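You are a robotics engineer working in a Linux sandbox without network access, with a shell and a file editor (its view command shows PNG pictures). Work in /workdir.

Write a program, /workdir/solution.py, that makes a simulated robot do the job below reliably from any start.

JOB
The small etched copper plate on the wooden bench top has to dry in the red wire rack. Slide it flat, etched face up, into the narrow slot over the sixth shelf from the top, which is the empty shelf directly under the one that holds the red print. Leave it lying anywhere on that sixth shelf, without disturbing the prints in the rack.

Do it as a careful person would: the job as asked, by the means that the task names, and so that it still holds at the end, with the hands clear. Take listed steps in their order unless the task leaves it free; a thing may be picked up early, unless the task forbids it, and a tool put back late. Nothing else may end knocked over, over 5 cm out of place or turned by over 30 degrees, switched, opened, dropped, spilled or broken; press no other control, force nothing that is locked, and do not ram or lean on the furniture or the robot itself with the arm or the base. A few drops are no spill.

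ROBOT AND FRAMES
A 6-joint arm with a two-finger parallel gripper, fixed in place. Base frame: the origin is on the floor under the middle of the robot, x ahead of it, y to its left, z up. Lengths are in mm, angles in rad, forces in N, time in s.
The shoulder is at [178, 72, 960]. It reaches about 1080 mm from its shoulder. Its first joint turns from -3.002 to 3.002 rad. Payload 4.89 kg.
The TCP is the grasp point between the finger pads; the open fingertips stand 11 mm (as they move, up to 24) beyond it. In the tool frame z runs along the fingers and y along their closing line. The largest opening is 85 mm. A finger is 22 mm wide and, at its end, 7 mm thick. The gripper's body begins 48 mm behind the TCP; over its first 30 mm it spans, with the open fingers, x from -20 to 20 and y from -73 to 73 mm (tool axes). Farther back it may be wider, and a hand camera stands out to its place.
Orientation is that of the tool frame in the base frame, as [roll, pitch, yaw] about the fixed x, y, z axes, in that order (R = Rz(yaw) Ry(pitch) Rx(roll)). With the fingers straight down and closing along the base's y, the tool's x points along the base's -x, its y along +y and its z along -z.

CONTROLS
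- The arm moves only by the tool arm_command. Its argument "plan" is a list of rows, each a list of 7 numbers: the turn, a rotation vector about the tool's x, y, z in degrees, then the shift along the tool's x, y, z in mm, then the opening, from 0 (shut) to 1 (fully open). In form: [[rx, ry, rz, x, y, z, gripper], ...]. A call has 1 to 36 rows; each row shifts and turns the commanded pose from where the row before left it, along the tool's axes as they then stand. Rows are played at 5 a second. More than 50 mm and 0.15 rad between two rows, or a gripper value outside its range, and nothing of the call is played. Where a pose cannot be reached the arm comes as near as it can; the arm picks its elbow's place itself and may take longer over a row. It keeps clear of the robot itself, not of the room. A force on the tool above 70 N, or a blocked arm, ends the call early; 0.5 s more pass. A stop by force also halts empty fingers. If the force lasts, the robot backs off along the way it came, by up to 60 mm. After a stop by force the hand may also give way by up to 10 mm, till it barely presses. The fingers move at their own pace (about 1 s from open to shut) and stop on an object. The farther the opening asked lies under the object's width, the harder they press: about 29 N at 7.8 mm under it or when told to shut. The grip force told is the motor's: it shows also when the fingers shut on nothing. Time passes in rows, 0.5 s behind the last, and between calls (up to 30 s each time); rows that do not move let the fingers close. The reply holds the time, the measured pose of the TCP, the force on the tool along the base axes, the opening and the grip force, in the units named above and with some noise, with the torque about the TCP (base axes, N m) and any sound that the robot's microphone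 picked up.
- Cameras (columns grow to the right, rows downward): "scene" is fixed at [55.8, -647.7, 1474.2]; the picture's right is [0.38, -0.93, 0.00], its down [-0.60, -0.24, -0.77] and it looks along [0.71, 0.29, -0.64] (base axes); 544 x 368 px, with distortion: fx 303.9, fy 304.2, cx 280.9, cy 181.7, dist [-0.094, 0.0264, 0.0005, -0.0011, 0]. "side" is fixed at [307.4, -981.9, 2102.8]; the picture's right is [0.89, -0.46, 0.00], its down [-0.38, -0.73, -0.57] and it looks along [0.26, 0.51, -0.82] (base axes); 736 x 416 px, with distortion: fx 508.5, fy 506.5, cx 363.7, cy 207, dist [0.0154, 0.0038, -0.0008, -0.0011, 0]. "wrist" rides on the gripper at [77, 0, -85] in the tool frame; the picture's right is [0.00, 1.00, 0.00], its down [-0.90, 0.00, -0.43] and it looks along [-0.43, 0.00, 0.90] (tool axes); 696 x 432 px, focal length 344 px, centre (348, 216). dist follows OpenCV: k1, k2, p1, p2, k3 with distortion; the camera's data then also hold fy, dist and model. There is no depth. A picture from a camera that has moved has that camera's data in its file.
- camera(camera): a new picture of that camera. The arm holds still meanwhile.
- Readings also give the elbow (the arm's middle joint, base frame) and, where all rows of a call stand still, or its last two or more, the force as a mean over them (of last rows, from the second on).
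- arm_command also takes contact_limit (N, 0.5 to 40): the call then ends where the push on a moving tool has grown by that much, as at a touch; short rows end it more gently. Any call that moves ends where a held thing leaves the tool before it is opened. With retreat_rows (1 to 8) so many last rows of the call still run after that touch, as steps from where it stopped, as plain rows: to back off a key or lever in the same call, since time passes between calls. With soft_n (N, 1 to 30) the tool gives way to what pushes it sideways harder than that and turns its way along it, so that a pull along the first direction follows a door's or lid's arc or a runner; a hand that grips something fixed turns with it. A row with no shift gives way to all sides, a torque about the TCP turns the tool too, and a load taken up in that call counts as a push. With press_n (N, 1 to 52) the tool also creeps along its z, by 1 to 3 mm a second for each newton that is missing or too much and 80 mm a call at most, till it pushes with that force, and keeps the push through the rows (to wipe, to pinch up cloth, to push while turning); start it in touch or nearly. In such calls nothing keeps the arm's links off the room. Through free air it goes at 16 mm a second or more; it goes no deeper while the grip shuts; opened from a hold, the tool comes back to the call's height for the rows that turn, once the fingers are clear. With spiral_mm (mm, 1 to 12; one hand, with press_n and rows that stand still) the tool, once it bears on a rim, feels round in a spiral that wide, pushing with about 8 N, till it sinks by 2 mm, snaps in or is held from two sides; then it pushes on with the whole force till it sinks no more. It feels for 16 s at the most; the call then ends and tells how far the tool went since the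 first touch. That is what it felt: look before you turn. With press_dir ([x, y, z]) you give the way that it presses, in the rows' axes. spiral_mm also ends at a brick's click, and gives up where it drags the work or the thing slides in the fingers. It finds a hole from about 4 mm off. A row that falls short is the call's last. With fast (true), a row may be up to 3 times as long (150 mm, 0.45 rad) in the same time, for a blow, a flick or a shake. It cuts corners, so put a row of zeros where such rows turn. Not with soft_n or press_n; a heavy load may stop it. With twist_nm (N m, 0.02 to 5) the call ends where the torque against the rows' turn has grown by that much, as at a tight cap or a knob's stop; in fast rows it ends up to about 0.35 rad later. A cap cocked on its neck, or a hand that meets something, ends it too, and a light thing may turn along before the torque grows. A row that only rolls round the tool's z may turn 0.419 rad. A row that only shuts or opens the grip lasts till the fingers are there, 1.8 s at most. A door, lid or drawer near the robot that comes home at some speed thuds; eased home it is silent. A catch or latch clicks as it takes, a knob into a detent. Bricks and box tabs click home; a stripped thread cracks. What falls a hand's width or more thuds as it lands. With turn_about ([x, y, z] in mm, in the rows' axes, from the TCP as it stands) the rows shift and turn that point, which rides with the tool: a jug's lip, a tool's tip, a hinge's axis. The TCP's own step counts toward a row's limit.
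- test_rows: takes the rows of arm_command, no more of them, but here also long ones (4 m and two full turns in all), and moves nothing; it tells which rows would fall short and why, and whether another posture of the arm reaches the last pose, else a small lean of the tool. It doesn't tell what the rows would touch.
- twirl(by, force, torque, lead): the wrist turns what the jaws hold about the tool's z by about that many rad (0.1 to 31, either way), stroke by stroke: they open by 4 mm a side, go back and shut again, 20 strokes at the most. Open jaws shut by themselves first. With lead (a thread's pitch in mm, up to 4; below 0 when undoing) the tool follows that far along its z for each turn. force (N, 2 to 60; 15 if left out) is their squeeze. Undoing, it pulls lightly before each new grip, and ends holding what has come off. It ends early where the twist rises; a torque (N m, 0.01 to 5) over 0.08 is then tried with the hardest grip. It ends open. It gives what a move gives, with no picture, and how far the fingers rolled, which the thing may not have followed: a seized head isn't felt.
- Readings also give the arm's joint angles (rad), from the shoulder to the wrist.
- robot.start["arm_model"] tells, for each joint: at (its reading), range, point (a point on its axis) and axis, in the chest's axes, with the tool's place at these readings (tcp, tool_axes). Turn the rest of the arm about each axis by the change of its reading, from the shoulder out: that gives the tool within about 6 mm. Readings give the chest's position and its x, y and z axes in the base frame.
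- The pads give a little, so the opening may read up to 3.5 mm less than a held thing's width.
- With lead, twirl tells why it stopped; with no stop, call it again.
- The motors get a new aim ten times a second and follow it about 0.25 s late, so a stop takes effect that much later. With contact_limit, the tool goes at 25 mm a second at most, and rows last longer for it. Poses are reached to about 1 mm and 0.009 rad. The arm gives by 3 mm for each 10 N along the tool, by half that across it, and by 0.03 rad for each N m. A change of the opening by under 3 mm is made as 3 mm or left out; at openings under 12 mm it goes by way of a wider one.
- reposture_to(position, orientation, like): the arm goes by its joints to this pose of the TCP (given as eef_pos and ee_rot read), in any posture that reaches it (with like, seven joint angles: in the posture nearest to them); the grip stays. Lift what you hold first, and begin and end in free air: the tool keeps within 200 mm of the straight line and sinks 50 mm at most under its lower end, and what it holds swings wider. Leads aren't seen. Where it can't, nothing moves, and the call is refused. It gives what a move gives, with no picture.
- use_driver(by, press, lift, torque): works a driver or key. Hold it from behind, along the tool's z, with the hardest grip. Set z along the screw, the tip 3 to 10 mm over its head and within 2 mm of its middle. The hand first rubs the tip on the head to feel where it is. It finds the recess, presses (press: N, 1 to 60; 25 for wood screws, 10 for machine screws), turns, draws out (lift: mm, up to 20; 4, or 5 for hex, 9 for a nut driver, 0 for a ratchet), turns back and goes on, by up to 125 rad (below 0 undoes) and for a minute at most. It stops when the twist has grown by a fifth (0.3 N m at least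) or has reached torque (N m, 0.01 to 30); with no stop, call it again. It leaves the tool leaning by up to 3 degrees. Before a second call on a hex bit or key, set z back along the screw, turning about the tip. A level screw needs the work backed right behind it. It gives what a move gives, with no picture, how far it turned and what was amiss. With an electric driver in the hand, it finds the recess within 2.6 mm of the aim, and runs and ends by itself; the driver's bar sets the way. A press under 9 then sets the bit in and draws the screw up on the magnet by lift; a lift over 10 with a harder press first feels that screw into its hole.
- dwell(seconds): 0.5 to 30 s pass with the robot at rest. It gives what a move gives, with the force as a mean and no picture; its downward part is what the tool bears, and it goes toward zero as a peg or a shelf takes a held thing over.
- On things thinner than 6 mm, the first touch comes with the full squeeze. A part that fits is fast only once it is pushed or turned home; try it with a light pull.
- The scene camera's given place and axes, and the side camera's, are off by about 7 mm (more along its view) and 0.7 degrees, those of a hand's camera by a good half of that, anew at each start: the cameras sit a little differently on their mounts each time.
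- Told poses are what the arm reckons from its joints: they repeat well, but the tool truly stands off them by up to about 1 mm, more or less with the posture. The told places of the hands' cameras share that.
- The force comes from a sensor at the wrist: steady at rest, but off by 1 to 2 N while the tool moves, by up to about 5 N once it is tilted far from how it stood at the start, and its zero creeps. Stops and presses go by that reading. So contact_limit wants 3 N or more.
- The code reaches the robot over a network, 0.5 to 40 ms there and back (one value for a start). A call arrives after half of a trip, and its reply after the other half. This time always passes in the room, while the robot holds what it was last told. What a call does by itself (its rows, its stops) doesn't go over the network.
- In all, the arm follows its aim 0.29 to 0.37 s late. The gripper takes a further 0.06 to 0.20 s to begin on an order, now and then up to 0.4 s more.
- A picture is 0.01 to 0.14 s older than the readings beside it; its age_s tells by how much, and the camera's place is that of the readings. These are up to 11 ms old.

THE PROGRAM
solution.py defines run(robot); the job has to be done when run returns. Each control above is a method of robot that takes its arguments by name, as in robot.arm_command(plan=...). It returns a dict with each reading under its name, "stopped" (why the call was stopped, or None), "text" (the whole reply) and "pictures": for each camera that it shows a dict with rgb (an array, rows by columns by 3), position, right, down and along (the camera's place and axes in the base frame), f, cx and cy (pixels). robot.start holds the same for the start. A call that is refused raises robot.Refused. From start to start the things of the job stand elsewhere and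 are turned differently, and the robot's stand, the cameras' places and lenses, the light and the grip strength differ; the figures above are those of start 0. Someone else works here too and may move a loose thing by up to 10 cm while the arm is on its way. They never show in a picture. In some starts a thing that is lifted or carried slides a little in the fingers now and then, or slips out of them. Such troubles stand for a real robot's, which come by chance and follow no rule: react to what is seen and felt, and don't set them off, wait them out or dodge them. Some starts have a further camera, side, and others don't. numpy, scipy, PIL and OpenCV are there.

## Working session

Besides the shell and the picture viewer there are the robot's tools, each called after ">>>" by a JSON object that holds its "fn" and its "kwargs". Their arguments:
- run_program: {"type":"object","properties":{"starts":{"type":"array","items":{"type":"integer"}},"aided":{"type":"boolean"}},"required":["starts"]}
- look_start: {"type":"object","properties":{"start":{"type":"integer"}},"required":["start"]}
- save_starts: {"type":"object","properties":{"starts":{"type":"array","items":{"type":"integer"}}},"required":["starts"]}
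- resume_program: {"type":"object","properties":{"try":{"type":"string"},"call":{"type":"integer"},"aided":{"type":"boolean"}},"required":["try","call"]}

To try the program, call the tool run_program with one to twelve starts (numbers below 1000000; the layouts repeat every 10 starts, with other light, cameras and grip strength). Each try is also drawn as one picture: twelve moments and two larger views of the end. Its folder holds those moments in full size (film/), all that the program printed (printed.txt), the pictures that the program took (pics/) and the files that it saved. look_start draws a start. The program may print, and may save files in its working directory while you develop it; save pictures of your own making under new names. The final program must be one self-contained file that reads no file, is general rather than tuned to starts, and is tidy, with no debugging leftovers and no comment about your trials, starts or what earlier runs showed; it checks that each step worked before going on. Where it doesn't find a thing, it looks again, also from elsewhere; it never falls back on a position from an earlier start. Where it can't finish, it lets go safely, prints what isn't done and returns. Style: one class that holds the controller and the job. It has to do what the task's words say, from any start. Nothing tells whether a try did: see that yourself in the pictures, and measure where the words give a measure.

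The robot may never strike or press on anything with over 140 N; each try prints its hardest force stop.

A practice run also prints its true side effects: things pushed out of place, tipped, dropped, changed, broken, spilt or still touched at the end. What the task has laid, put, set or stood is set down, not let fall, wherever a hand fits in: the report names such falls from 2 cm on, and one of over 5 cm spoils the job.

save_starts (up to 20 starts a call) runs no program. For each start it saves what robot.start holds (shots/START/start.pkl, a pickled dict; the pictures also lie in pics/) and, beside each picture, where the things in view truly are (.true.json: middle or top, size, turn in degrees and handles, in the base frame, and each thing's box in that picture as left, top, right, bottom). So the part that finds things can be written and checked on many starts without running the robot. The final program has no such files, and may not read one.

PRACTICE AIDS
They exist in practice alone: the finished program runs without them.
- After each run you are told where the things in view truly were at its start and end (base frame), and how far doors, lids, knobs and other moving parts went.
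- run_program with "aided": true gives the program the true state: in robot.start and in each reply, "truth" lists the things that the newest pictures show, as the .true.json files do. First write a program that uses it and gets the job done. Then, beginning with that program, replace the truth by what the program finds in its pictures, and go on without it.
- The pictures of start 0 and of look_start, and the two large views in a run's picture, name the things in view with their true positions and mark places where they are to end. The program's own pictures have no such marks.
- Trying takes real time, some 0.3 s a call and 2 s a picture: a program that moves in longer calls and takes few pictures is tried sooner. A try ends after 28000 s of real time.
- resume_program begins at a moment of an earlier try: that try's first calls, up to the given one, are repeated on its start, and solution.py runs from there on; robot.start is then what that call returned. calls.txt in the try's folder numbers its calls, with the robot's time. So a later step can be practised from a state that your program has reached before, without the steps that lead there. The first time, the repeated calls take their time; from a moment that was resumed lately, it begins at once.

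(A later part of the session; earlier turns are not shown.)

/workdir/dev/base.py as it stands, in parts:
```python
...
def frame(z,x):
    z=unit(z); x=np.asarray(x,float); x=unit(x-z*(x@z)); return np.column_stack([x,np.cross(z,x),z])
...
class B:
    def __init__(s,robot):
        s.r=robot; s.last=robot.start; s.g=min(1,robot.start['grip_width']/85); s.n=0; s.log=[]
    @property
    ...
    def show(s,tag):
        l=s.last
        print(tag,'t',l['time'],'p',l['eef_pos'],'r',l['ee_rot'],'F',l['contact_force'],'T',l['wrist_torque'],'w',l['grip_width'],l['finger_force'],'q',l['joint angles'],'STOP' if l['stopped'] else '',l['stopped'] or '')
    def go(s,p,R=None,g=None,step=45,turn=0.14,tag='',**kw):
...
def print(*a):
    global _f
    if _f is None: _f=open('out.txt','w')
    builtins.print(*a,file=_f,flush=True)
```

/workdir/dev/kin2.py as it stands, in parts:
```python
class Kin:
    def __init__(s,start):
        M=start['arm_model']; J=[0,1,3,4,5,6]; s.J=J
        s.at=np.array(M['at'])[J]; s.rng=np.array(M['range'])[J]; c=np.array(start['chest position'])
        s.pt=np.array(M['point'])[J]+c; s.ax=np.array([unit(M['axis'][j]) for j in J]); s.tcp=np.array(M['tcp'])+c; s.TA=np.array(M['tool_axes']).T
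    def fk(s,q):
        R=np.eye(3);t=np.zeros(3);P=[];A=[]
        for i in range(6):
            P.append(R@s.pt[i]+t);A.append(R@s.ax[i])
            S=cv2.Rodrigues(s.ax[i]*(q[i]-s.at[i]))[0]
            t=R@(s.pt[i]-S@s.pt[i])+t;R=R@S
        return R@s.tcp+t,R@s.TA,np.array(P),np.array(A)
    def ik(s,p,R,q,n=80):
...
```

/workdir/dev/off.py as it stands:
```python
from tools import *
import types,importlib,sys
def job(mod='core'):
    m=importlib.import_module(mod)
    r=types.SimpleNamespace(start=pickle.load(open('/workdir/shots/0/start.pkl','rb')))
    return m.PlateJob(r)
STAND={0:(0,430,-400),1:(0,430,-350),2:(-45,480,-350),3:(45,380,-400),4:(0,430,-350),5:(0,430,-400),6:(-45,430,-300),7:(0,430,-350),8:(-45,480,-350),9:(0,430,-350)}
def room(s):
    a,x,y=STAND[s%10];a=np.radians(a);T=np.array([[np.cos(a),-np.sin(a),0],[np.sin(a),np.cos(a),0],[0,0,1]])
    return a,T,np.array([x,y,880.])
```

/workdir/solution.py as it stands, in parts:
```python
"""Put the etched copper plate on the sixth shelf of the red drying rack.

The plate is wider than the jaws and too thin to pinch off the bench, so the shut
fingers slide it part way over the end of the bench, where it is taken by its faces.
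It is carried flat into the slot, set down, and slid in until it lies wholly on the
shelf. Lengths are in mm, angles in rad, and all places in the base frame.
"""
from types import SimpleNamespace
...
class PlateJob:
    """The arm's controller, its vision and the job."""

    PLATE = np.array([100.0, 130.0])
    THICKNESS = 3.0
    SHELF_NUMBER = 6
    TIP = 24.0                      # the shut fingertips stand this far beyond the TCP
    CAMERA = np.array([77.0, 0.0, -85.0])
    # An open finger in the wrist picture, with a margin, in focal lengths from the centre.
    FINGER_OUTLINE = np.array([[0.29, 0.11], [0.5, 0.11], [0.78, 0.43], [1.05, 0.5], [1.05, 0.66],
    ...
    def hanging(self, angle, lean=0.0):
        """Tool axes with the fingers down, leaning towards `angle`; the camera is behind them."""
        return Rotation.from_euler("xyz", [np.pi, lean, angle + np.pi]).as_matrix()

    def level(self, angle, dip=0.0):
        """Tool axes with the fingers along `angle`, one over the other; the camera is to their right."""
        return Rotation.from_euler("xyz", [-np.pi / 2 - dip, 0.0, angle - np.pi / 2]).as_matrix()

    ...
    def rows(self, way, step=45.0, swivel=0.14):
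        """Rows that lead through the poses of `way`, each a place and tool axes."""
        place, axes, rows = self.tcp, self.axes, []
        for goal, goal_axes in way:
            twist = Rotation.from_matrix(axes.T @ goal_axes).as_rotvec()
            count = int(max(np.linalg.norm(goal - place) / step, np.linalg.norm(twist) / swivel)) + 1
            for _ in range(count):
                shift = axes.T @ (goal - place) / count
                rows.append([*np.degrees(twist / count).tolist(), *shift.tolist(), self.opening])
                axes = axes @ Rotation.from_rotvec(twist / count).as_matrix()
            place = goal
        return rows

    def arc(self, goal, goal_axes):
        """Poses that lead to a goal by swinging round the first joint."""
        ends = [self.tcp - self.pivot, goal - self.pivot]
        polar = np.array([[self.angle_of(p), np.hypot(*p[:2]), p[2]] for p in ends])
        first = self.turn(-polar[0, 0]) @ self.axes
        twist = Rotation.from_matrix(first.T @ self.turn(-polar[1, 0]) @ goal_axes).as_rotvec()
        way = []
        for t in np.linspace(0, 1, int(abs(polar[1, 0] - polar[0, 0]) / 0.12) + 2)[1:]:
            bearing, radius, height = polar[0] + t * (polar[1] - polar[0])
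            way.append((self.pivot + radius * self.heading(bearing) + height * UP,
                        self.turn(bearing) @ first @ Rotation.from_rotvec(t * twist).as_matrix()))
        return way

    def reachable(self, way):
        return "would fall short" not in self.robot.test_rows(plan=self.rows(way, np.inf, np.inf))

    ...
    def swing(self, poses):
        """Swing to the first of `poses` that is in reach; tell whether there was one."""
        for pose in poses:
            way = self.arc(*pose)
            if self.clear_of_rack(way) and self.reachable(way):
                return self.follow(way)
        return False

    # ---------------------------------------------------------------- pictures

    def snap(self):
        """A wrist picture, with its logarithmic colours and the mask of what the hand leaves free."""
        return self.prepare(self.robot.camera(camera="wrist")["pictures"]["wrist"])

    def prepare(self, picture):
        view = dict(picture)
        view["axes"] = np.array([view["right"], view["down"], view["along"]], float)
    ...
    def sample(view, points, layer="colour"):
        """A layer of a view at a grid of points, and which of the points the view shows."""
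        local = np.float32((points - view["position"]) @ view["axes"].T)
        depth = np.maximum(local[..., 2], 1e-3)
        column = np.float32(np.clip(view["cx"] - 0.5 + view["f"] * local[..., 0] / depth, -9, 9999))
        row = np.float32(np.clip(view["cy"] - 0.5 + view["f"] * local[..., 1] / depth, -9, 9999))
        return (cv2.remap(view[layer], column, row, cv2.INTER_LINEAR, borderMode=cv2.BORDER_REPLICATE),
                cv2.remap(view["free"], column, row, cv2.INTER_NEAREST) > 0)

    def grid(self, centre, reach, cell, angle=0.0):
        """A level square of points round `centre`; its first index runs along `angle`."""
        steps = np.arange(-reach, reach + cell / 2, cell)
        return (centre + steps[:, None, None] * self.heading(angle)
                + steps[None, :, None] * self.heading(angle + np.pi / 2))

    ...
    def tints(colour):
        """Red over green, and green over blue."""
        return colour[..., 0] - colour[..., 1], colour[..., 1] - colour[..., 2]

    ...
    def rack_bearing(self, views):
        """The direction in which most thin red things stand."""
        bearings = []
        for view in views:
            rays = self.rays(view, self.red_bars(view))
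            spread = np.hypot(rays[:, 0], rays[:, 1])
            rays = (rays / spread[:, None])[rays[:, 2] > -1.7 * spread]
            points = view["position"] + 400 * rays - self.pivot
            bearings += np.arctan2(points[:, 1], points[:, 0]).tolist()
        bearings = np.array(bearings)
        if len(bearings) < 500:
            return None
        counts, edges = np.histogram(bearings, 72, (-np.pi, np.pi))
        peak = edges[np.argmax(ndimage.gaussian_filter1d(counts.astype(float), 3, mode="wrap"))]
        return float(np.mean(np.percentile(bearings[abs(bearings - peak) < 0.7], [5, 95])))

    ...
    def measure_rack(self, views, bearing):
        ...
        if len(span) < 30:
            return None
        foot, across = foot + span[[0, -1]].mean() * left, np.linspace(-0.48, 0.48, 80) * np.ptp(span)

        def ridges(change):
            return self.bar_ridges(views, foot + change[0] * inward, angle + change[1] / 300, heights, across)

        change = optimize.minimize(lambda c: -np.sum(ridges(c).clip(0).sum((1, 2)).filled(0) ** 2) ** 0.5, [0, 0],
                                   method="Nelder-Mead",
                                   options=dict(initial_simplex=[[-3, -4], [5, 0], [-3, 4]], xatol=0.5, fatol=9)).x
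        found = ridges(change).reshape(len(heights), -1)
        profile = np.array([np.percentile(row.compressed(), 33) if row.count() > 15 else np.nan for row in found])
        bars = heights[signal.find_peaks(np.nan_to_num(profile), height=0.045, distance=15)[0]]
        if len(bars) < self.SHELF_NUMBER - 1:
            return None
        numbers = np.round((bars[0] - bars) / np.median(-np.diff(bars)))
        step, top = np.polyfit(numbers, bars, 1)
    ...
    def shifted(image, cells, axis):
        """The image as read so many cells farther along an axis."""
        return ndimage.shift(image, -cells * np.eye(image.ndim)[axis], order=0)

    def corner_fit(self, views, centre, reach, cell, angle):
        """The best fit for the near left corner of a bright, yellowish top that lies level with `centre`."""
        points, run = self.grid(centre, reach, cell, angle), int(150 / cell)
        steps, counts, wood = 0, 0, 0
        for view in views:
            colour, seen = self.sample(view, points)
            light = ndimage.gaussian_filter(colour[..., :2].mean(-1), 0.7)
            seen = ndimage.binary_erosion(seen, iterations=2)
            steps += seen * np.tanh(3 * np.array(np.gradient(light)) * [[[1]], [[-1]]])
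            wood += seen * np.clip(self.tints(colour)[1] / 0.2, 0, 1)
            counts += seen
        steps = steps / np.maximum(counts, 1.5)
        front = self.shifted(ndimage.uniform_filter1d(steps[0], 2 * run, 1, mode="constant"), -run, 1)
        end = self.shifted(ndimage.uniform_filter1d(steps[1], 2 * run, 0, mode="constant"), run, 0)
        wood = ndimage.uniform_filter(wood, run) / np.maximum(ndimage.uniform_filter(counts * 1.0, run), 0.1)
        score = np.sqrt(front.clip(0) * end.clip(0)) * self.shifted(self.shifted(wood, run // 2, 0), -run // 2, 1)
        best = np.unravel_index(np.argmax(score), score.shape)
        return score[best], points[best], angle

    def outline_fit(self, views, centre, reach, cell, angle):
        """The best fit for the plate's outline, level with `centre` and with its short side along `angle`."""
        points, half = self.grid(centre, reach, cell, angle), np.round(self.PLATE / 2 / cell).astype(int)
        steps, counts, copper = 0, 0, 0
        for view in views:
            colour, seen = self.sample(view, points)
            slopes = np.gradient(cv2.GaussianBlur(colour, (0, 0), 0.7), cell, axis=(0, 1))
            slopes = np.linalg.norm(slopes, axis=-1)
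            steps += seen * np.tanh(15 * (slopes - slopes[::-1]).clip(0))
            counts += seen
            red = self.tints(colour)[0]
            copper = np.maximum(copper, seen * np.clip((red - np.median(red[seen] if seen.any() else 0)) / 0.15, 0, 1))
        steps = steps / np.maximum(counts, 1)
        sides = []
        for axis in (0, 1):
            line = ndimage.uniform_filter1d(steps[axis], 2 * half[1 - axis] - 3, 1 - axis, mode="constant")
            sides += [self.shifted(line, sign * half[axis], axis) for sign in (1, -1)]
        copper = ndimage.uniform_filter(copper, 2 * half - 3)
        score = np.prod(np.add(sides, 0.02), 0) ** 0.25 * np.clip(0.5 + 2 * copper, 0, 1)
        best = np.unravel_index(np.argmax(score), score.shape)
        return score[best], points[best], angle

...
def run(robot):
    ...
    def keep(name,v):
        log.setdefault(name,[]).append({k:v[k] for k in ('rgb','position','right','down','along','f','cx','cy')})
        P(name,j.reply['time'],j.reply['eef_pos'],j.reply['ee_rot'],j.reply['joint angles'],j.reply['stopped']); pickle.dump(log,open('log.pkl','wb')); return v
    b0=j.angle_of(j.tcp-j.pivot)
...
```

```bash
cd /workdir; cp dev/core.py dev/core_v1.py; cat > dev/core.py <<'E'
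"""Put the etched copper plate on the sixth shelf of the red drying rack.

The plate is wider than the jaws and too thin to pinch off the bench, so the shut
fingers slide it part way over the end of the bench, where it is taken by its faces.
It is carried flat into the slot, set down, and slid in until it lies wholly on the
shelf. Lengths are in mm, angles in rad, and all places in the base frame.
"""
from types import SimpleNamespace

import cv2
import numpy as np
from scipy import ndimage, optimize, signal, spatial
from scipy.sparse import csgraph
from scipy.spatial.transform import Rotation

UP = np.array([0.0, 0.0, 1.0])


class PlateJob:
    """The arm's controller, its vision and the job."""

    PLATE = np.array([100.0, 130.0])
    THICKNESS = 3.0
    SHELF_NUMBER = 6
    BAR_RADIUS = 4.0
    INSET = 17.0        # the plate is taken with its middle this far inside the bench's end
    SLANT = 0.3         # and with the fingers this far off square to that end, to spare the wrist
    HOME_DEPTH = 20.0   # the whole plate is to lie this far behind the face of the shelf's front bar
    DEEPEST = 44.0      # the fingertips go no farther into the slot

    TIP = np.array([11.0, 7.0, 24.0])       # a corner of the shut fingertips, in the tool frame
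    CAMERA = np.array([77.0, 0.0, -85.0])
    WRIST = 242.0                           # from the TCP back to the wrist's axis
    # Balls that wrap the camera and the knuckles of the shut hand: x, y, z and radius.
    HAND = np.array([[77, 0, -85, 42], [0, 30, -40, 30], [0, -30, -40, 30], [0, 35, -80, 38], [0, -35, -80, 38]])
    # An open finger in the wrist picture, with a margin, in focal lengths from the centre.
    FINGER_OUTLINE = np.array([[0.29, 0.11], [0.5, 0.11], [0.78, 0.43], [1.05, 0.5], [1.05, 0.66],
                               [0.45, 0.66], [0.29, 0.35]])

    def __init__(self, robot):
        self.robot = robot
        self.reply = robot.start
        self.opening = 1.0
        self.pivot = np.array([*robot.start["arm_model"]["point"][0][:2], 0.0])
        self.rack = None
        self.bench = None
        self.clutter = None     # points of what stands on the bench
        self.plate_top = None   # the felt height of the plate's face on the bench
        self.way_back = []      # poses that lead a held plate back to the bench

    # ---------------------------------------------------------------- geometry

    @staticmethod
    def heading(angle):
        return np.array([np.cos(angle), np.sin(angle), 0.0])

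    @staticmethod
    def turn(angle):
        return Rotation.from_euler("z", angle).as_matrix()

    @staticmethod
    def angle_of(vector):
        return float(np.arctan2(vector[1], vector[0]))

    @staticmethod
    def hanging(angle, lean=0.0):
        """Tool axes with the fingers down, leaning towards `angle`; the camera is behind them."""
        return Rotation.from_euler("xyz", [np.pi, lean, angle + np.pi]).as_matrix()

    @staticmethod
    def level(angle, dip=0.0):
        """Tool axes with the fingers along `angle`, one over the other; the camera is to their right."""
        return Rotation.from_euler("xyz", [-np.pi / 2 - dip, 0.0, angle - np.pi / 2]).as_matrix()

    def point(self, frame, ahead=0.0, left=0.0, up=0.0):
        """A point given from a frame, which is a place and an angle about the vertical."""
        return frame.place + self.turn(frame.angle) @ [ahead, left, up]

    def within(self, frame, points):
        """How far points lie ahead of, left of and over a frame."""
        return (points - frame.place) @ self.turn(frame.angle)

    def grid(self, centre, reach, cell, angle):
        """A level square of points round `centre`; its first index runs along `angle`."""
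        steps = np.arange(-reach, reach + cell / 2, cell)
        return (centre + steps[:, None, None] * self.heading(angle)
                + steps[None, :, None] * self.heading(angle + np.pi / 2))

    def lookout(self, bearing, radius, height, lean):
        return self.pivot + radius * self.heading(bearing) + height * UP, self.hanging(bearing, lean)

    # ------------------------------------------------------------------ motion

    @property
    def tcp(self):
        return np.array(self.reply["eef_pos"], float)

    @property
    def axes(self):
        return Rotation.from_euler("xyz", self.reply["ee_rot"]).as_matrix()

    @property
    def bearing(self):
        return self.angle_of(self.tcp - self.pivot)

    def rows(self, way, step, swivel):
        """Rows that lead through the poses of `way`, each a place and tool axes."""
        place, axes, rows = self.tcp, self.axes, []
        for goal, goal_axes in way:
            twist = Rotation.from_matrix(axes.T @ goal_axes).as_rotvec()
            count = int(max(np.linalg.norm(goal - place) / step, np.linalg.norm(twist) / swivel)) + 1
            for _ in range(count):
                shift = axes.T @ (goal - place) / count
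                rows.append([*np.degrees(twist / count).tolist(), *shift.tolist(), self.opening])
                axes = axes @ Rotation.from_rotvec(twist / count).as_matrix()
            place = goal
        return rows

    def reachable(self, way):
        sparse_way = way[::-(len(way) // 30 + 1)][::-1]
        return "would fall short" not in self.robot.test_rows(plan=self.rows(sparse_way, np.inf, np.inf))

    def follow(self, way, step=45.0, swivel=0.14, **options):
        """Go through the poses of `way`; tell whether that went without a stop."""
        rows = self.rows(way, step, swivel)
        for first in range(0, len(rows), 36):
            self.reply = self.robot.arm_command(plan=rows[first:first + 36], **options)
            if self.reply["stopped"]:
                return False
        return True

    def move(self, way, step=45.0, swivel=0.14, **options):
        """Go through the poses of `way`, which has to be free."""
        if not self.follow(way, step, swivel, **options) or np.linalg.norm(self.tcp - way[-1][0]) > 20:
            raise RuntimeError("the arm did not get where it was sent")

    def feel(self, goal, axes, step=2.0):
        """Creep towards `goal`; tell whether the hand met something, twice at the same place."""
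        back, met = (self.tcp - goal) / np.linalg.norm(self.tcp - goal), np.inf
        for _ in range(6):
            if self.follow([(goal, axes)], step, contact_limit=4):
                return False
            if np.linalg.norm(self.tcp - met) < 2:
                return True
            met = self.tcp
            self.follow([(met + 4 * back, axes)])
        return False

    def set_opening(self, opening):
        self.opening = opening
        self.reply = self.robot.arm_command(plan=[[0, 0, 0, 0, 0, 0, opening]] * 2)

    def slide(self, shifts, axes, force, step):
        """Bear down on what the fingertips touch, and slide it through shifts from where it lies."""
        press = dict(press_n=force, press_dir=(axes.T @ -UP).tolist())
        self.reply = self.robot.arm_command(plan=[[0, 0, 0, 0, 0, 0, self.opening]] * 3, **press)
        self.follow([(self.tcp + shift, self.axes) for shift in shifts], step, **press)

    def arc(self, goal, goal_axes):
        """Poses that lead to a goal by swinging round the first joint."""
        ends = [self.tcp - self.pivot, goal - self.pivot]
        polar = np.array([[self.angle_of(p), np.hypot(*p[:2]), p[2]] for p in ends])
        first = self.turn(-polar[0, 0]) @ self.axes
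        twist = Rotation.from_matrix(first.T @ self.turn(-polar[1, 0]) @ goal_axes).as_rotvec()
        way = []
        for t in np.linspace(0, 1, int(abs(polar[1, 0] - polar[0, 0]) / 0.1) + 2)[1:]:
            bearing, radius, height = polar[0] + t * (polar[1] - polar[0])
            way.append((self.pivot + radius * self.heading(bearing) + height * UP,
                        self.turn(bearing) @ first @ Rotation.from_rotvec(t * twist).as_matrix()))
        return way

    def clear_of_rack(self, way):
        if self.rack is None:
            return True
        hand = self.within(self.rack, np.array([place - back * axes[:, 2] for place, axes in way
                                                for back in (0, self.WRIST / 2, self.WRIST)]))
        return np.hypot(hand[:, 0].clip(max=0), (abs(hand[:, 1]) - self.rack.width / 2).clip(0)).min() > 90

    def swing(self, poses):
        """Swing to the first of `poses` that is in reach and clear of the rack; tell whether there was one."""
        for pose in poses:
            way = self.arc(*pose)
            if self.clear_of_rack(way) and self.reachable(way):
                self.move(way)
                return True
        return False

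    def change_posture(self, angle=None):
        """Flip the wrist in free air: to level fingers along `angle`, or else back to hanging ones."""
        stand = SimpleNamespace(place=self.pivot, angle=max(self.rack.angle - np.pi / 2, -1.5))
        wrist, outward = self.point(stand, 220, 134, 1200), stand.angle + 1.2
        upright = self.point(stand, 320, 134, 1060), self.hanging(stand.angle)

        def fan(first, last):
            return [(wrist + self.WRIST * self.heading(a), self.level(a)) for a in np.linspace(first, last, 8)]

        def flip(pose, wrist_joints):
            self.reply = self.robot.reposture_to(
                position=pose[0].tolist(), orientation=Rotation.from_matrix(pose[1]).as_euler("xyz").tolist(),
                like=[stand.angle, -0.6, 0.0, 2.3, *wrist_joints])

        if angle is None:
            self.move(fan(self.angle_of(self.axes[:, 2]), outward))
            flip(upright, [1.7, np.pi / 2, 0.0])
        else:
            self.move(self.arc(*upright))
            flip(fan(outward, angle)[0], [0.1, -0.4, np.pi / 2])
            self.move(fan(outward, angle))
        if (self.reply["joint angles"][5] > 0) != (angle is None):
            raise RuntimeError("the wrist did not flip")

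    # ---------------------------------------------------------------- pictures

    def snap(self):
        """A wrist picture, taken with the fingers wide open."""
        if self.reply["grip_width"] < 83:
            self.set_opening(1.0)
        return self.prepare(self.robot.camera(camera="wrist")["pictures"]["wrist"])

    def prepare(self, picture):
        """A picture with its logarithmic colours, its redness and the mask of what the fingers leave free."""
        view = dict(picture)
        view["axes"] = np.array([view["right"], view["down"], view["along"]], float)
        view["colour"] = np.log(cv2.GaussianBlur(view["rgb"].astype(np.float32), (0, 0), 0.7) + 8)
        red, yellow = self.tints(view["colour"])
        view["redness"] = red - np.maximum(yellow, 0)
        view["free"] = np.ones(red.shape, np.uint8)
        cv2.fillPoly(view["free"], [np.int32(self.FINGER_OUTLINE * [side, 1] * view["f"] + [view["cx"], view["cy"]])
                                    for side in (1, -1)], 0)
        return view

    @staticmethod
    def tints(colour):
        """Red over green, and green over blue."""
        return colour[..., 0] - colour[..., 1], colour[..., 1] - colour[..., 2]

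    @staticmethod
    def sample(view, points, layer="colour"):
        """A layer of a view at a grid of points, and which of the points the view shows."""
        local = np.float32((points - view["position"]) @ view["axes"].T)
        depth = np.maximum(local[..., 2], 1e-3)
        column = np.float32(np.clip(view["cx"] - 0.5 + view["f"] * local[..., 0] / depth, -9, 9999))
        row = np.float32(np.clip(view["cy"] - 0.5 + view["f"] * local[..., 1] / depth, -9, 9999))
        return (cv2.remap(view[layer], column, row, cv2.INTER_LINEAR, borderMode=cv2.BORDER_REPLICATE),
                cv2.remap(view["free"], column, row, cv2.INTER_NEAREST) > 0)

    @staticmethod
    def shifted(image, cells, axis):
        """The image as read so many cells farther along an axis."""
        return ndimage.shift(image, -cells * np.eye(2)[axis], order=0)

    @staticmethod
    def peak(scores, points, angle):
        """The frame at the best of the scores."""
        best = np.unravel_index(np.argmax(scores), scores.shape)
        return SimpleNamespace(score=scores[best], place=points[best], angle=angle)

    @staticmethod
    def best(fits):
        return max(fits, key=lambda fit: fit.score)

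    # -------------------------------------------------------- finding the rack

    @staticmethod
    def red_rays(view):
        """Directions in which a view shows thin red things."""
        ridge = cv2.morphologyEx(view["redness"], cv2.MORPH_TOPHAT, np.ones((15, 15), np.uint8))
        row, column = np.nonzero((ridge > 0.22) & (view["redness"] > 0.17) & (view["free"] > 0))
        return np.column_stack([(column + 0.5 - view["cx"]) / view["f"], (row + 0.5 - view["cy"]) / view["f"],
                                np.ones(len(row))]) @ view["axes"]

    def rack_bearing(self, views):
        """The direction in which most thin red things stand."""
        bearings = []
        for view in views:
            rays = self.red_rays(view)
            spread = np.hypot(rays[:, 0], rays[:, 1])
            rays = (rays / spread[:, None])[rays[:, 2] > -1.7 * spread]
            points = view["position"] + 400 * rays - self.pivot
            bearings += np.arctan2(points[:, 1], points[:, 0]).tolist()
        bearings = np.array(bearings)
        if len(bearings) < 500:
            return None
        counts, edges = np.histogram(bearings, 72, (-np.pi, np.pi))
        most = edges[np.argmax(ndimage.gaussian_filter1d(counts.astype(float), 3, mode="wrap"))]
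        return float(np.mean(np.percentile(bearings[abs(bearings - most) < 0.7], [5, 95])))

    def rack_front(self, views, bearing):
        """The upright plane in which the shelves' front bars line up, as a frame on the floor."""
        bundles = [self.red_rays(view) for view in views]

        def slopes(angle):
            return [rays[:, 2] / np.maximum(rays @ self.heading(angle), 0.1) for rays in bundles]

        def sharpness(angle):
            return sum(np.sum(np.histogram(slope, 400, (-1, 1))[0] ** 2.0) for slope in slopes(angle))

        angles = bearing + np.arange(-0.6, 0.6, 0.004)
        facing = angles[np.argmax(ndimage.gaussian_filter1d([sharpness(angle) for angle in angles], 3))]
        normal, rises = self.heading(facing), slopes(facing)

        def agreement(foot):
            total = 0
            for view, rise in zip(views, rises):
                heights = view["position"][2] + normal @ (foot - view["position"]) * rise
                counts = np.histogram(heights, 700, (500, 1900))[0].astype(float)
                counts = ndimage.gaussian_filter1d(counts, 1) - ndimage.gaussian_filter1d(counts, 8)
                total += counts / (np.linalg.norm(counts) + 1)
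            return np.linalg.norm(total)

        feet = np.multiply(views[0]["position"], [1, 1, 0]) + np.arange(180, 800, 2.0)[:, None] * normal
        return SimpleNamespace(place=max(feet, key=agreement), angle=facing)

    def bar_ridges(self, views, front, heights, across, change):
        """How much redder each point of the front plane is than those over and under it, by view.

        `change` moves the plane back, turns it and slants its rows, each by so many mm at the rack's side.
        """
        sideways = self.turn(front.angle) @ [-change[1] / 250, 1, -change[2] / 250]
        points = self.point(front, change[0]) + heights[:, None, None] * UP + across[None, :, None] * sideways
        ridges = []
        for view in views:
            redness, seen = self.sample(view, points, "redness")
            redness = ndimage.gaussian_filter(redness, 1)
            ridge = redness - np.maximum(np.roll(redness, 6, 0), np.roll(redness, -6, 0))
            ridges.append(np.ma.array(np.minimum(ridge, 0.4), mask=~seen))
        return np.ma.stack(ridges, 1)

    def measure_rack(self, views, bearing):
        """A frame in the middle of the upper outer edge of the wanted shelf, facing into the rack."""
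        front = self.rack_front(views, bearing)
        heights, across = np.arange(1800, 600, -2.0), np.arange(-450, 450, 6.0)

        def blur(change):
            ridges = self.bar_ridges(views, front, heights, across, change)
            return -np.linalg.norm(ridges.filled(0).sum((1, 2)).clip(0))

        change = optimize.minimize(blur, np.zeros(3), method="Nelder-Mead", options=dict(
            initial_simplex=np.vstack([np.diag([10, 10, 3]), np.zeros(3)]) - 1, xatol=0.3, fatol=1)).x
        ridges = self.bar_ridges(views, front, heights, across, change)
        counts = (ridges > 0.1).filled(False).sum((1, 2))
        rows = signal.find_peaks(counts, height=0.5 * counts.max(), distance=25)[0]
        if len(rows) < 3:
            return None
        span = ndimage.median_filter((ridges[rows] > 0.08).mean((0, 1)).filled(0), 7) > 0.4
        if span.sum() < 30:
            return None
        drops = heights[rows[0]] - heights[rows]
        step, top = np.polyfit(np.round(drops / np.median(np.diff(drops))), heights[rows], 1)
        ridges = ridges[..., span]
        strength = np.ma.masked_where(ridges.count(2) < 0.3 * span.sum(), np.ma.median(ridges, 2))

        def bar_at(height):
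            near = strength[abs(heights - height) < 6].compressed()
            return near.max() if len(near) else np.nan

        while bar_at(top - step) > 0.05:
            top -= step
        shelves = top + step * np.arange(self.SHELF_NUMBER)
        if not (bar_at(top - step) < 0.035 and all(bar_at(height) > 0.05 for height in shelves)):
            return None
        front = SimpleNamespace(place=self.point(front, change[0]), angle=front.angle + change[1] / 250)
        ends = across[span][[0, -1]]
        return SimpleNamespace(place=self.point(front, -self.BAR_RADIUS, ends.mean(), shelves[-1] + self.BAR_RADIUS),
                               angle=front.angle, width=np.ptp(ends))

    def find_rack(self):
        """Look round for the rack and count its shelves; give the pictures of the surroundings."""
        if np.hypot(*(self.tcp - self.pivot)[:2]) > 520:
            self.swing(self.lookout(self.bearing, radius, self.tcp[2], 0.3) for radius in (500, 580))
        for bearings in ((-0.8, 0.0, 0.8), (-1.4, -0.4, 0.4, 1.2)):
            around = [self.snap() for bearing in sorted(bearings, reverse=self.bearing > 0)
                      if self.swing(self.lookout(bearing * share, 390, 1170, 0.45) for share in (1, 0.85, 0.7))]
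            bearing = self.rack_bearing(around)
            if bearing is None:
                continue
            for aside, lift in ((0.0, 0), (0.15, 30), (-0.15, -20)):
                views = [self.snap() for height, lean in ((1130, 1.13), (1235, 1.13), (1330, 1.33))
                         if self.swing(self.lookout(bearing + aside, radius, height + lift, lean)
                                       for radius in (400, 430))]
                self.swing([self.lookout(bearing, 400, 1130, 0.45)])
                self.rack = self.measure_rack(views, bearing) if len(views) == 3 else None
                if self.rack:
                    return around
        raise RuntimeError("the rack's shelves were not found")

    # ----------------------------------------------- finding bench and plate

    def corner_fit(self, views, centre, reach, cell, angle):
        """The best fit for the near left corner of a bright, yellowish top that lies level with `centre`."""
        points, run = self.grid(centre, reach, cell, angle), int(150 / cell)
        steps, counts, wood = 0, 0.0, 0
        for view in views:
            colour, seen = self.sample(view, points)
            light = ndimage.gaussian_filter(colour[..., :2].mean(-1), 0.7)
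            seen = ndimage.binary_erosion(seen, iterations=2)
            steps += seen * np.tanh(3 * np.array(np.gradient(light)) * [[[1]], [[-1]]])
            wood += seen * np.clip(self.tints(colour)[1] / 0.2, 0, 1)
            counts += seen
        steps = steps / np.maximum(counts, 1.5)
        front = self.shifted(ndimage.uniform_filter1d(steps[0], 2 * run, 1, mode="constant"), -run, 1)
        end = self.shifted(ndimage.uniform_filter1d(steps[1], 2 * run, 0, mode="constant"), run, 0)
        wood = ndimage.uniform_filter(wood, run) / np.maximum(ndimage.uniform_filter(counts, run), 0.1)
        wood = self.shifted(self.shifted(wood, run // 2, 0), -run // 2, 1)
        return self.peak(np.sqrt(front.clip(0) * end.clip(0)) * wood, points, angle)

    def outline_fit(self, views, centre, reach, cell, angle):
        """The best fit for the plate's outline, level with `centre` and with its short side along `angle`."""
        points, half = self.grid(centre, reach, cell, angle), np.round(self.PLATE / 2 / cell).astype(int)
        steps, counts, copper = 0, 0, 0
        for view in views:
            colour, seen = self.sample(view, points)
            slopes = np.linalg.norm(np.gradient(cv2.GaussianBlur(colour, (0, 0), 0.7), cell, axis=(0, 1)), axis=-1)
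            steps += seen * np.tanh(15 * (slopes - slopes[::-1]).clip(0))
            counts += seen
            red = self.tints(colour)[0]
            usual = np.median(red[seen]) if seen.any() else 0
            copper = np.maximum(copper, seen * np.clip((red - usual) / 0.15, 0, 1))
        steps = steps / np.maximum(counts, 1)
        sides = []
        for axis in (0, 1):
            line = ndimage.uniform_filter1d(steps[axis], 2 * half[1 - axis] - 3, 1 - axis, mode="constant")
            sides += [self.shifted(line, sign * half[axis], axis) for sign in (1, -1)]
        copper = ndimage.uniform_filter(copper, 2 * half - 3)
        return self.peak(np.prod(np.add(sides, 0.02), 0) ** 0.25 * np.clip(0.5 + 2 * copper, 0, 1), points, angle)

    def plate_in(self, views, centre, reach):
        """The best fit for the plate at any turn, with its face level with `centre` and within `reach` of it."""
        rough = self.best(self.outline_fit(views, centre, reach + 90, 2.5, angle)
                          for angle in np.arange(0, np.pi, 0.06))
        return self.best(self.outline_fit(views, rough.place, 110, 1, rough.angle + turn)
                         for turn in np.linspace(-0.045, 0.045, 7))

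    def raised_points(self, views, centre):
        """Points over the bench top on whose height the views agree."""
        flat, heights = self.grid(centre, 330, 2, self.bench.angle), np.arange(0, 141, 4.0)

        def detail(view, points):
            colour, seen = self.sample(view, points)
            fine = cv2.GaussianBlur(colour, (0, 0), 0.6) - cv2.GaussianBlur(colour, (0, 0), 2.5)
            return seen[..., None] * fine / (np.linalg.norm(fine, axis=-1, keepdims=True) + 0.04)

        def overlap(first, second):
            return cv2.GaussianBlur(np.einsum("ijk,ijk->ij", first, second), (0, 0), 3)

        def likeness(first, second):
            return 2 * overlap(first, second) / (overlap(first, first) + overlap(second, second) + 0.06)

        clouds = []
        for view in views:
            own, rise = detail(view, flat), (view["position"] - flat) / (view["position"][2] - centre[2])
            scores = np.array([np.sort([likeness(own, detail(other, flat + height * rise))
                                        for other in views if other is not view], 0)[-2:].mean(0)
                               for height in heights])
            found = heights[scores.argmax(0)]
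            sure = (scores.max(0) > np.maximum(scores[:3].max(0) + 0.3, 0.6)) & (found > 12) & (found < heights[-1])
            points = (flat + found[..., None] * rise)[ndimage.binary_opening(sure, iterations=2)]
            clouds.append(np.unique(np.round(points / 6) * 6, axis=0))
        cloud = np.vstack(clouds)
        sightings = sum(spatial.KDTree(other).query(cloud)[0] < 10 for other in clouds if len(other))
        return np.unique(cloud[np.broadcast_to(sightings, len(cloud)) > 1], axis=0)

    def find_bench(self, views):
        """Find roughly the corner of the bench that is next to the rack."""
        towards_rack = self.angle_of(self.rack.place - self.pivot)
        beside = self.point(self.rack, 0, -500, -self.rack.place[2])
        for aside in (0.85, 1.15, 0.6):
            if self.swing(self.lookout(towards_rack - aside, radius, 1130, 0.3) for radius in (450, 520)):
                views.append(self.snap())
            self.bench = self.best(self.corner_fit(views, beside + height * UP, 600, 6, self.rack.angle)
                                   for height in range(750, 1001, 25))
            if self.bench.score > 0.38:
                return
        raise RuntimeError("the bench was not found")

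    def overhead(self, ahead, left, height):
        """Poses that put the camera at a height over a spot of the bench, the most upright first."""
        for lean in (0.05, 0.25, 0.45):
            for lower in (0, 40):
                axes = self.hanging(self.bench.angle - np.pi / 4, lean)
                yield self.point(self.bench, ahead, left, height - lower - self.bench.place[2]) - axes @ self.CAMERA, axes

    def find_plate(self):
        """Look over the bench from several sides: measure its corner, the plate and what else stands there."""
        spots = np.array([[0, -25, 1270], [10, -170, 1245], [150, -40, 1245], [90, -120, 1200]])
        for shift in ([0, 0, 0], [-30, -70, 20], [40, 30, -20]):
            views = [self.snap() for spot in spots + shift if self.swing(self.overhead(*spot))]
            if len(views) < 3:
                continue
            bench = self.best(self.corner_fit(views, self.point(self.bench, 150, -150, up), 280, 4, self.bench.angle)
                              for up in range(-120, 121, 10))
            bench = self.best(self.corner_fit(views, self.point(bench, 150, -150, up), 200, 2, bench.angle + turn)
                              for up in range(-8, 9, 4) for turn in np.linspace(-0.03, 0.03, 7))
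            if bench.score < 0.25:
                continue
            self.bench = bench
            plate = self.plate_in(views, self.point(bench, 190, -230, self.THICKNESS), 260)
            if plate.score > 0.6:
                self.clutter = self.raised_points(views, self.point(bench, 250, -250))
                return plate
        raise RuntimeError("the plate was not found on the bench")

    # ------------------------------------------ sliding the plate to the edge

    def route(self, plate, goal):
        """Points that lead the plate's middle to `goal`, on the bench and clear of the clutter."""
        lattice = self.grid(self.point(self.bench, 250, -250, self.THICKNESS), 280, 10, self.bench.angle)
        nodes = np.vstack([plate.place, goal, lattice.reshape(-1, 3)])
        offsets = self.within(plate, nodes)[:, None, :2] - self.within(plate, self.clutter)[:, :2]
        room = np.linalg.norm((abs(offsets) - self.PLATE / 2).clip(0), axis=-1).min(1, initial=np.inf)
        ahead, left, _ = self.within(self.bench, nodes).T
        brink = np.maximum(50 - ahead, 0) + np.maximum(left + self.INSET, 0)
        costs = 1 + (np.maximum(45 - room, 0) / 6) ** 2 + brink ** 2
        tree = spatial.KDTree(nodes)
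        links = tree.sparse_distance_matrix(tree, 25, output_type="coo_matrix")
        links.data *= costs[links.row] + costs[links.col]
        onward = csgraph.dijkstra(links.tocsr(), indices=1, return_predecessors=True)[1]
        path = [0]
        while path[-1] > 1 or len(path) == 1:
            path.append(onward[path[-1]])
        if path[-1] < 0:
            raise RuntimeError("there is no way to the bench's end")
        return nodes[path]

    def pressing_axes(self, path):
        """Tool axes with which the shut fingers can follow `path` while the hand clears the clutter."""
        bearing = self.angle_of(path[0] - self.pivot)
        options = []
        for lean in (0.0, 0.2, 0.35, 0.5):
            for twist in np.linspace(-1.5, 1.5, 7):
                axes = self.hanging(bearing, lean) @ self.turn(twist)
                balls = path[:, None] + (self.HAND[:, :3] - self.TIP[2] * UP) @ axes.T
                gaps = np.linalg.norm(balls[:, :, None] - self.clutter, axis=-1) - self.HAND[:, 3:]
                options.append((gaps.min(initial=25) - 3 * abs(twist) - 40 * lean, axes))
        for _, axes in sorted(options, key=lambda option: -option[0]):
            places = np.vstack([path[0] + 120 * UP, path]) - self.TIP[2] * axes[:, 2]
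            if self.reachable([(place, axes) for place in places]):
                return axes
        raise RuntimeError("the plate is out of reach")

    def drag(self, path):
        """Press the shut fingers on the plate's middle and slide it along `path`."""
        axes = self.pressing_axes(path)
        touch = path[0] - self.TIP[2] * axes[:, 2]
        self.opening = 0.0
        self.move([(touch + 120 * UP, axes)])
        self.set_opening(0.0)
        self.move([(touch + 25 * UP, axes)], 25)
        if not self.feel(touch - 20 * UP, axes, 3):
            raise RuntimeError("the fingers felt no plate")
        shifts = path - path[0]
        if len(path) > 1:
            # The plate lags behind the hand by the arm's give.
            shifts[-1] += 3 * (path[-1] - path[-2]) / np.linalg.norm(path[-1] - path[-2])
        self.slide(shifts, axes, 12, 8)
        self.plate_top = self.tcp[2] - self.TIP @ abs(axes[2])
        self.move([(self.tcp + 125 * UP, axes)], 25)

    def look_down(self, plate):
        """The plate as seen from close over where it should be, or None."""
        self.opening = 1.0
        if not self.swing((plate.place + 145 * UP, self.hanging(self.bench.angle - np.pi / 4, lean))
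                          for lean in (0.0, 0.2, 0.4, 0.6)):
            raise RuntimeError("the plate is out of reach")
        seen = self.plate_in([self.snap()], plate.place, 100)
        return seen if seen.score > 0.6 else None

    def bring_to_edge(self):
        """Slide the plate till it juts out over the bench's end; give it as it then lies."""
        plate, touched = self.find_plate(), False
        for _ in range(10):
            expected, plate = plate, self.look_down(plate)
            if plate is None:
                plate, touched = self.find_plate(), False
                continue
            if np.linalg.norm(plate.place - expected.place) > 25:
                touched = False
                continue
            ahead, left, _ = self.within(self.bench, plate.place)
            if touched and abs(left + self.INSET) < 5 and 70 < ahead < 170:
                return plate
            path = self.route(plate, self.point(self.bench, np.clip(ahead, 90, 150), -self.INSET, self.THICKNESS))
            if not touched:
                # Keep off the brink till a look has shown that the plate follows the fingers.
                near_brink = self.within(self.bench, path)[:, 1] > -85
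                path = path[:max(np.argmax(near_brink), 1)]
            self.drag(path)
            plate.place, touched = path[-1], True
        raise RuntimeError("the plate did not come to the bench's end")

    # ---------------------------------------------------- carrying the plate

    def weight(self):
        self.reply = self.robot.dwell(seconds=0.5)
        return -self.reply["contact_force"][2]

    @property
    def holding(self):
        return self.opening == 0 and self.reply["grip_width"] > 0.8

    def pick_up(self, plate):
        """Take the plate by its faces where it juts out, and lift it; tell whether it is held."""
        angle = self.bench.angle - np.pi / 2 + self.SLANT
        self.change_posture(angle)
        aslant = self.level(angle, 0.55)
        self.move([(plate.place - 190 * aslant[:, 2], aslant)])
        seen = self.plate_in([self.snap()], plate.place, 100)
        if seen.score > 0.5 and np.linalg.norm(seen.place - plate.place) > 25:
            return False
        axes, forward = self.level(angle), self.heading(angle)
        inset = -self.within(self.bench, plate.place)[1]
        at_edge = plate.place - forward * (self.TIP[2] + (inset + self.TIP[0] * np.sin(self.SLANT)) / np.cos(self.SLANT))
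        at_edge[2] = self.plate_top - 0.5
        self.opening = 0.3
        self.move([(at_edge - 95 * forward + 40 * UP, axes), (at_edge - 95 * forward, axes)], 30)
        self.move([(at_edge - 15 * forward, axes)], 15)
        if self.feel(at_edge + 14 * forward, axes):
            grip = self.tcp - 3 * forward
            grip[2] = at_edge[2]
            self.move([(grip, axes)])
            unloaded = self.weight()
            self.set_opening(0.0)
            self.way_back = [(grip, axes)]
            self.follow([(grip + 12 * UP, axes)], 4)
            if self.weight() - unloaded > 1.5 or self.holding:
                return True
        self.let_go()
        return False

    def carry_in(self):
        """Carry the plate flat into the slot, over the shelf; tell whether it is still held."""
        axes, height = self.level(self.rack.angle), 26
        lifted = np.append(self.tcp[:2], self.rack.place[2] + height), self.way_back[0][1]
        halfway = self.level((self.rack.angle + self.angle_of(lifted[1][:, 2])) / 2)
        beside = self.within(self.rack, lifted[0])[1] + 120
        for left in (0, 50, -50, 100):
            way = [lifted, (self.point(self.rack, -175, beside, height), halfway),
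                   (self.point(self.rack, -170, left, height), axes),
                   (self.point(self.rack, -self.TIP[2] - 22, left, height), axes)]
            if self.reachable(way):
                break
        else:
            raise RuntimeError("the slot is out of reach")
        for pose, step in zip(way, (15, 25, 25, 12)):
            arrived = self.follow([pose], step, 0.06)
            if not self.holding:
                return False
            if not arrived:
                raise RuntimeError("the plate met something on its way")
            self.way_back.append(pose)
        return True

    def set_down(self):
        """Lay the plate on the shelf as far in as the lower finger lets it go, and let go."""
        over, axes = self.way_back[-1]
        inward = axes[:, 2]
        if not self.feel(over - 40 * UP, axes):
            raise RuntimeError("the plate felt no shelf")
        rest = self.tcp[2]
        for height in (rest + 1.5, rest - 1.5, rest - 4):
            start = np.append(over[:2], height)
            self.move([(start, axes)], 10)
            if self.feel(start + 36 * inward, axes):
                break
        else:
            raise RuntimeError("the lower finger felt no front bar")
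        rest = min(rest, height)
        self.rack.place = self.point(self.rack, self.within(self.rack, self.tcp)[0] + self.TIP[2], 0,
                                     rest - self.THICKNESS / 2 - self.rack.place[2])
        self.move([(np.append(self.tcp[:2], rest) - 1.5 * inward, axes)])
        self.way_back = []
        self.let_go()

    def let_go(self):
        """Take a held plate back to the bench; open the level fingers and draw them back."""
        if self.holding and self.way_back:
            self.follow(self.way_back[::-1], 12, 0.06)
        self.way_back = []
        self.set_opening(0.25)
        self.follow([(self.tcp - 95 * self.heading(self.angle_of(self.axes[:, 2])), self.axes)], 15)

    # --------------------------------------------- sliding the plate home

    def look_in(self, left):
        """The plate as it lies on the shelf, placed by the front bar in the same picture."""
        for aside, dip in ((0, 0.4), (40, 0.3), (-40, 0.48)):
            axes = self.level(self.rack.angle, dip)
            self.opening = 1.0
            self.move([(self.point(self.rack, 65, left + aside) - 200 * axes[:, 2], axes)])
            view = self.snap()
            bar = self.point(self.rack, self.BAR_RADIUS, left, -self.BAR_RADIUS)
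            redness, seen = self.sample(view, self.grid(bar, 250, 1, self.rack.angle)[215:286], "redness")
            profile = ndimage.gaussian_filter1d(np.percentile(redness * seen, 88, axis=1), 4)
            plate = self.plate_in([view], self.point(self.rack, 60, left, self.THICKNESS), 70)
            plate.place = plate.place - (np.argmax(profile) - 35) * self.heading(self.rack.angle)
            if plate.score > 0.4:
                return plate
        raise RuntimeError("the plate is not seen on the shelf")

    def push_edge(self, left, depth):
        """Push the plate by its outer edge, with level fingers, as far as the front bar."""
        axes = self.level(self.rack.angle)
        first, last = (self.point(self.rack, ahead - self.TIP[2], left, -1) for ahead in (min(depth, -40) - 35, -1))
        self.opening = 0.0
        self.move([(first - 20 * axes[:, 2], axes)], 25)
        self.set_opening(0.0)
        self.move([(first, axes)])
        self.follow([(last, axes)], 5, contact_limit=10)
        self.move([(first, axes)], 20)

    def stroke(self, left, first, last):
        """Press the fingertips on the plate at one depth in the slot, and slide it to another."""
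        axes = self.level(self.rack.angle, 0.21)

        def tip_at(depth, height):
            return self.point(self.rack, depth, left, self.THICKNESS + height) - axes @ (self.TIP * [0, 1, 1])

        self.opening = 0.0
        self.move([(tip_at(-80, 14), axes)], 25)
        self.set_opening(0.0)
        self.move([(tip_at(first, 10), axes)], 15)
        if self.feel(tip_at(first, -8), axes):
            self.slide([(last - first) * self.heading(self.rack.angle)], axes, 10, 3)
        self.move([(self.tcp + 12 * UP - 2 * axes[:, 2], axes)])
        self.move([(tip_at(-80, 14), axes)], 15)

    def push_home(self):
        """Work the plate in until all of it lies behind the front bar."""
        left = self.within(self.rack, self.tcp)[1]
        for _ in range(9):
            plate = self.look_in(left)
            left = self.within(self.rack, plate.place)[1]
            points = self.grid(plate.place, 90, 1, self.rack.angle)
            covered = (abs(self.within(plate, points)[..., :2]) < self.PLATE / 2).all(-1)
            depths = np.where(covered, self.within(self.rack, points)[..., 0], np.inf).min(0)
            if depths.min() > self.HOME_DEPTH:
                return
            # For each lane of a fingertip's width, where the plate begins under its middle and at the nearest.
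            nearest = ndimage.minimum_filter1d(depths, 23)
            lanes = [lane for lane in range(45, 136) if nearest[lane] > -10]
            if 90 not in lanes:
                self.push_edge(left, depths.min())
                continue
            lane = min(lanes, key=lambda k: max(depths[k - 6:k + 7].max(), 6) + 0.1 * abs(k - 90))
            first = np.clip(depths[lane - 6:lane + 7].max() + 9, 14, self.DEEPEST - 6)
            self.stroke(left + lane - 90, first, self.DEEPEST)
        raise RuntimeError("the plate does not lie wholly on the shelf")

    # ----------------------------------------------------------------- the job

    def shelve(self):
        self.find_bench(self.find_rack())
        for _ in range(4):
            if self.pick_up(self.bring_to_edge()) and self.carry_in():
                self.set_down()
                self.push_home()
                return
            self.way_back = []
            self.move([(self.tcp + 150 * UP, self.axes)])
            self.opening = 1.0
            self.change_posture()
        raise RuntimeError("the plate did not stay in the fingers")

    def run(self):
        try:
            self.shelve()
            print("The plate lies on the sixth shelf.")
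        except (RuntimeError, self.robot.Refused) as trouble:
            if self.holding and self.way_back:
                self.let_go()
            print(f"Not done: {trouble}.")


def run(robot):
    PlateJob(robot).run()
E
cat > dev/hook.py <<'E'


import pickle as _pk, time as _tm
_F=open('out.txt','w'); _LOG=[]
def _P(*a): print(*a,file=_F,flush=True)
np.set_printoptions(precision=1,suppress=True,linewidth=200)
class _Spy:
    def __init__(s,r): s._r=r; s.start=r.start; s.Refused=r.Refused; s.n=0
    def __getattr__(s,name):
        f=getattr(s._r,name)
        def g(**kw):
            s.n+=1
            try: l=f(**kw)
            except s._r.Refused as e: _P(s.n,name,'REFUSED',e); raise
            if name=='camera': _LOG.append(dict(l['pictures']['wrist'],n=s.n)); _P(s.n,'pic',len(_LOG)-1)
            elif name=='test_rows':
                if 'would fall short' in l: _P(s.n,'test short:',l['text'][:160].replace('\n',' '))
            else: _P(s.n,name[:4],len(kw.get('plan',[])),[k for k in kw if k in('press_n','contact_limit')] or '','t',l['time'],'p',l['eef_pos'],'F',l['contact_force'],'w',l['grip_width'],l['finger_force'],'q',np.round(l['joint angles'],2).tolist(),(l['stopped'] or '')[:110],('SOUND '+str(l['sound'])) if l.get('sound') else '','OUT OF REACH' if 'out of reach' in l['text'] else '')
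            for t in l.get('truth') or []:
                if name=='camera' and t['name']=='etched plate': _P('      truth',t['centre'],t['yaw'],t['tilt'])
            return l
        return g
def _wrap(name):
    f=getattr(PlateJob,name)
    def g(self,*a,**k):
        if name not in ('plate_in','rack_bearing','measure_rack','raised_points'): _P('>>',name,*[np.round(x,1) if isinstance(x,(float,np.ndarray)) and np.size(x)<7 else '' for x in a])
        r=f(self,*a,**k)
        if isinstance(r,SimpleNamespace): _P('<<',name,{k:np.round(v,3).tolist() for k,v in vars(r).items()})
        elif isinstance(r,(bool,float,np.bool_)) or name=='measure_rack': _P('<<',name,r)
        if name=='find_plate': _P('   bench',{k:np.round(v,3).tolist() for k,v in vars(self.bench).items()},len(self.clutter)); _LOG[-1]['clutter']=self.clutter
        if name=='find_bench': _P('   rough',{k:np.round(v,3).tolist() for k,v in vars(self.bench).items()})
        if name=='set_down': _P('   felt rack',self.rack.place)
        return r
    setattr(PlateJob,name,g)
for _n in 'rack_bearing measure_rack find_bench find_plate plate_in look_down drag change_posture pick_up carry_in set_down let_go look_in push_edge stroke'.split(): _wrap(_n)
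def run(robot):
    try: PlateJob(_Spy(robot)).run()
    finally: _pk.dump(_LOG,open('log.pkl','wb'))
E
cat > dev/t_ik2.py <<'E'
from off import *
from scipy.spatial.transform import Rotation as Rot
def unit(v): v=np.asarray(v,float); return v/np.linalg.norm(v)
exec(open('kin2.py').read().split('def side')[0])
np.set_printoptions(precision=2,suppress=True,linewidth=170)
j=job(); k=Kin(j.robot.start); UP=np.array([0,0,1.])
import types
st=types.SimpleNamespace(place=j.pivot,angle=-1.5)
A=k.ik(j.point(st,320,134,1060),j.hanging(-1.5),[-1.5,-.6,2.3,1.7,1.57,0]);print(A)
M=k.ik(j.point(st,220,134,1200)+242*j.heading(-.3),j.level(-.3),[-1.5,-.6,2.3,.1,-.4,1.57]);print(M)
a,b=k.fk(A)[0],k.fk(M)[0]
for t in np.linspace(0,1,6):
    p=k.fk(A+t*(M-A))[0]; print(p,np.linalg.norm(np.cross(p-a,unit(b-a))))
E
cd dev; python3 t_ik2.py; cd ..; cat dev/core.py dev/hook.py > solution.py
```

```text
[-1.5  -0.41  2.1   1.69  1.57  0.  ]
[-1.5  -0.41  2.11  0.13 -0.37  1.57]
[ 216.3  -309.72 1060.  ] 0.0
[ 302.47 -229.27 1057.69] 86.62093222022348
[ 376.99 -177.4  1102.81] 124.64366808710469
[ 429.73 -175.72 1163.8 ] 111.03042925789134
[ 452.51 -219.63 1204.03] 60.26084026043958
[ 440.42 -281.49 1200.  ] 0.0
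```

>>> {"fn": "run_program", "kwargs": {"starts": [50], "aided": true}}

```text
start 50: the program ran to its end; ended at 105 s after 87 calls; force stops 0; side effects: none; picture: runs/012_start50/film.png
truly, at the start (base frame, mm): etched plate middle [517.0, -641.0, 881.0], turned 64.0 degrees; drying rack sixth leaf top top [870.0, 20.0, 979.0], turned -90.0 degrees; mounted print middle [830.0, 22.0, 1150.0], turned -87.0 degrees; mounted print middle [830.0, -47.0, 1320.0], turned -88.0 degrees; drying rack third leaf middle [878.0, 20.0, 1230.0], turned to -0.0 degrees (shut 0.0, open 40.0); drying rack second leaf middle [878.0, 20.0, 1315.0], turned to -0.0 degrees (shut 0.0, open 40.0); drying rack fourth leaf middle [878.0, 20.0, 1145.0], turned to -0.0 degrees (shut 0.0, open 40.0); mounted print middle [830.0, -57.0, 1065.0], turned -83.0 degrees
truly, at the end (base frame, mm): etched plate middle [522.0, -415.0, 881.0], turned 64.0 degrees; ink dauber middle [690.0, -618.0, 934.0], turned -90.0 degrees; left hot plate heat dial middle [823.0, -555.0, 923.0], turned to 210.0 degrees (shut 210.0, open 0.0)
truly, parts that move: drying rack third leaf turns from 0 (shut) to 40 (open) degrees: -0 at the start, -0 to -0 on the way, -0 at the end; drying rack second leaf turns from 0 (shut) to 40 (open) degrees: -0 at the start, -0 to -0 on the way, -0 at the end; drying rack fourth leaf turns from 0 (shut) to 40 (open) degrees: -0 at the start, -0 to -0 on the way, -0 at the end; drying rack fifth leaf turns from 0 (shut) to 40 (open) degrees: -0 at the start, -0 to -0 on the way, -0 at the end; drying rack sixth leaf turns from 0 (shut) to 40 (open) degrees: -0 at the start, -0 to -0 on the way, -0 at the end; drying rack first leaf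 turns from 0 (shut) to 40 (open) degrees: -0 at the start, -0 to -0 on the way, -0 at the end; left hot plate heat dial turns from 210 (shut) to 0 (open) degrees: 210 at the start, 210 to 210 on the way, 210 at the end; right hot plate heat dial turns from 210 (shut) to 0 (open) degrees: 210 at the start, 210 to 210 on the way, 210 at the end
Not done: the slot is out of reach.
```

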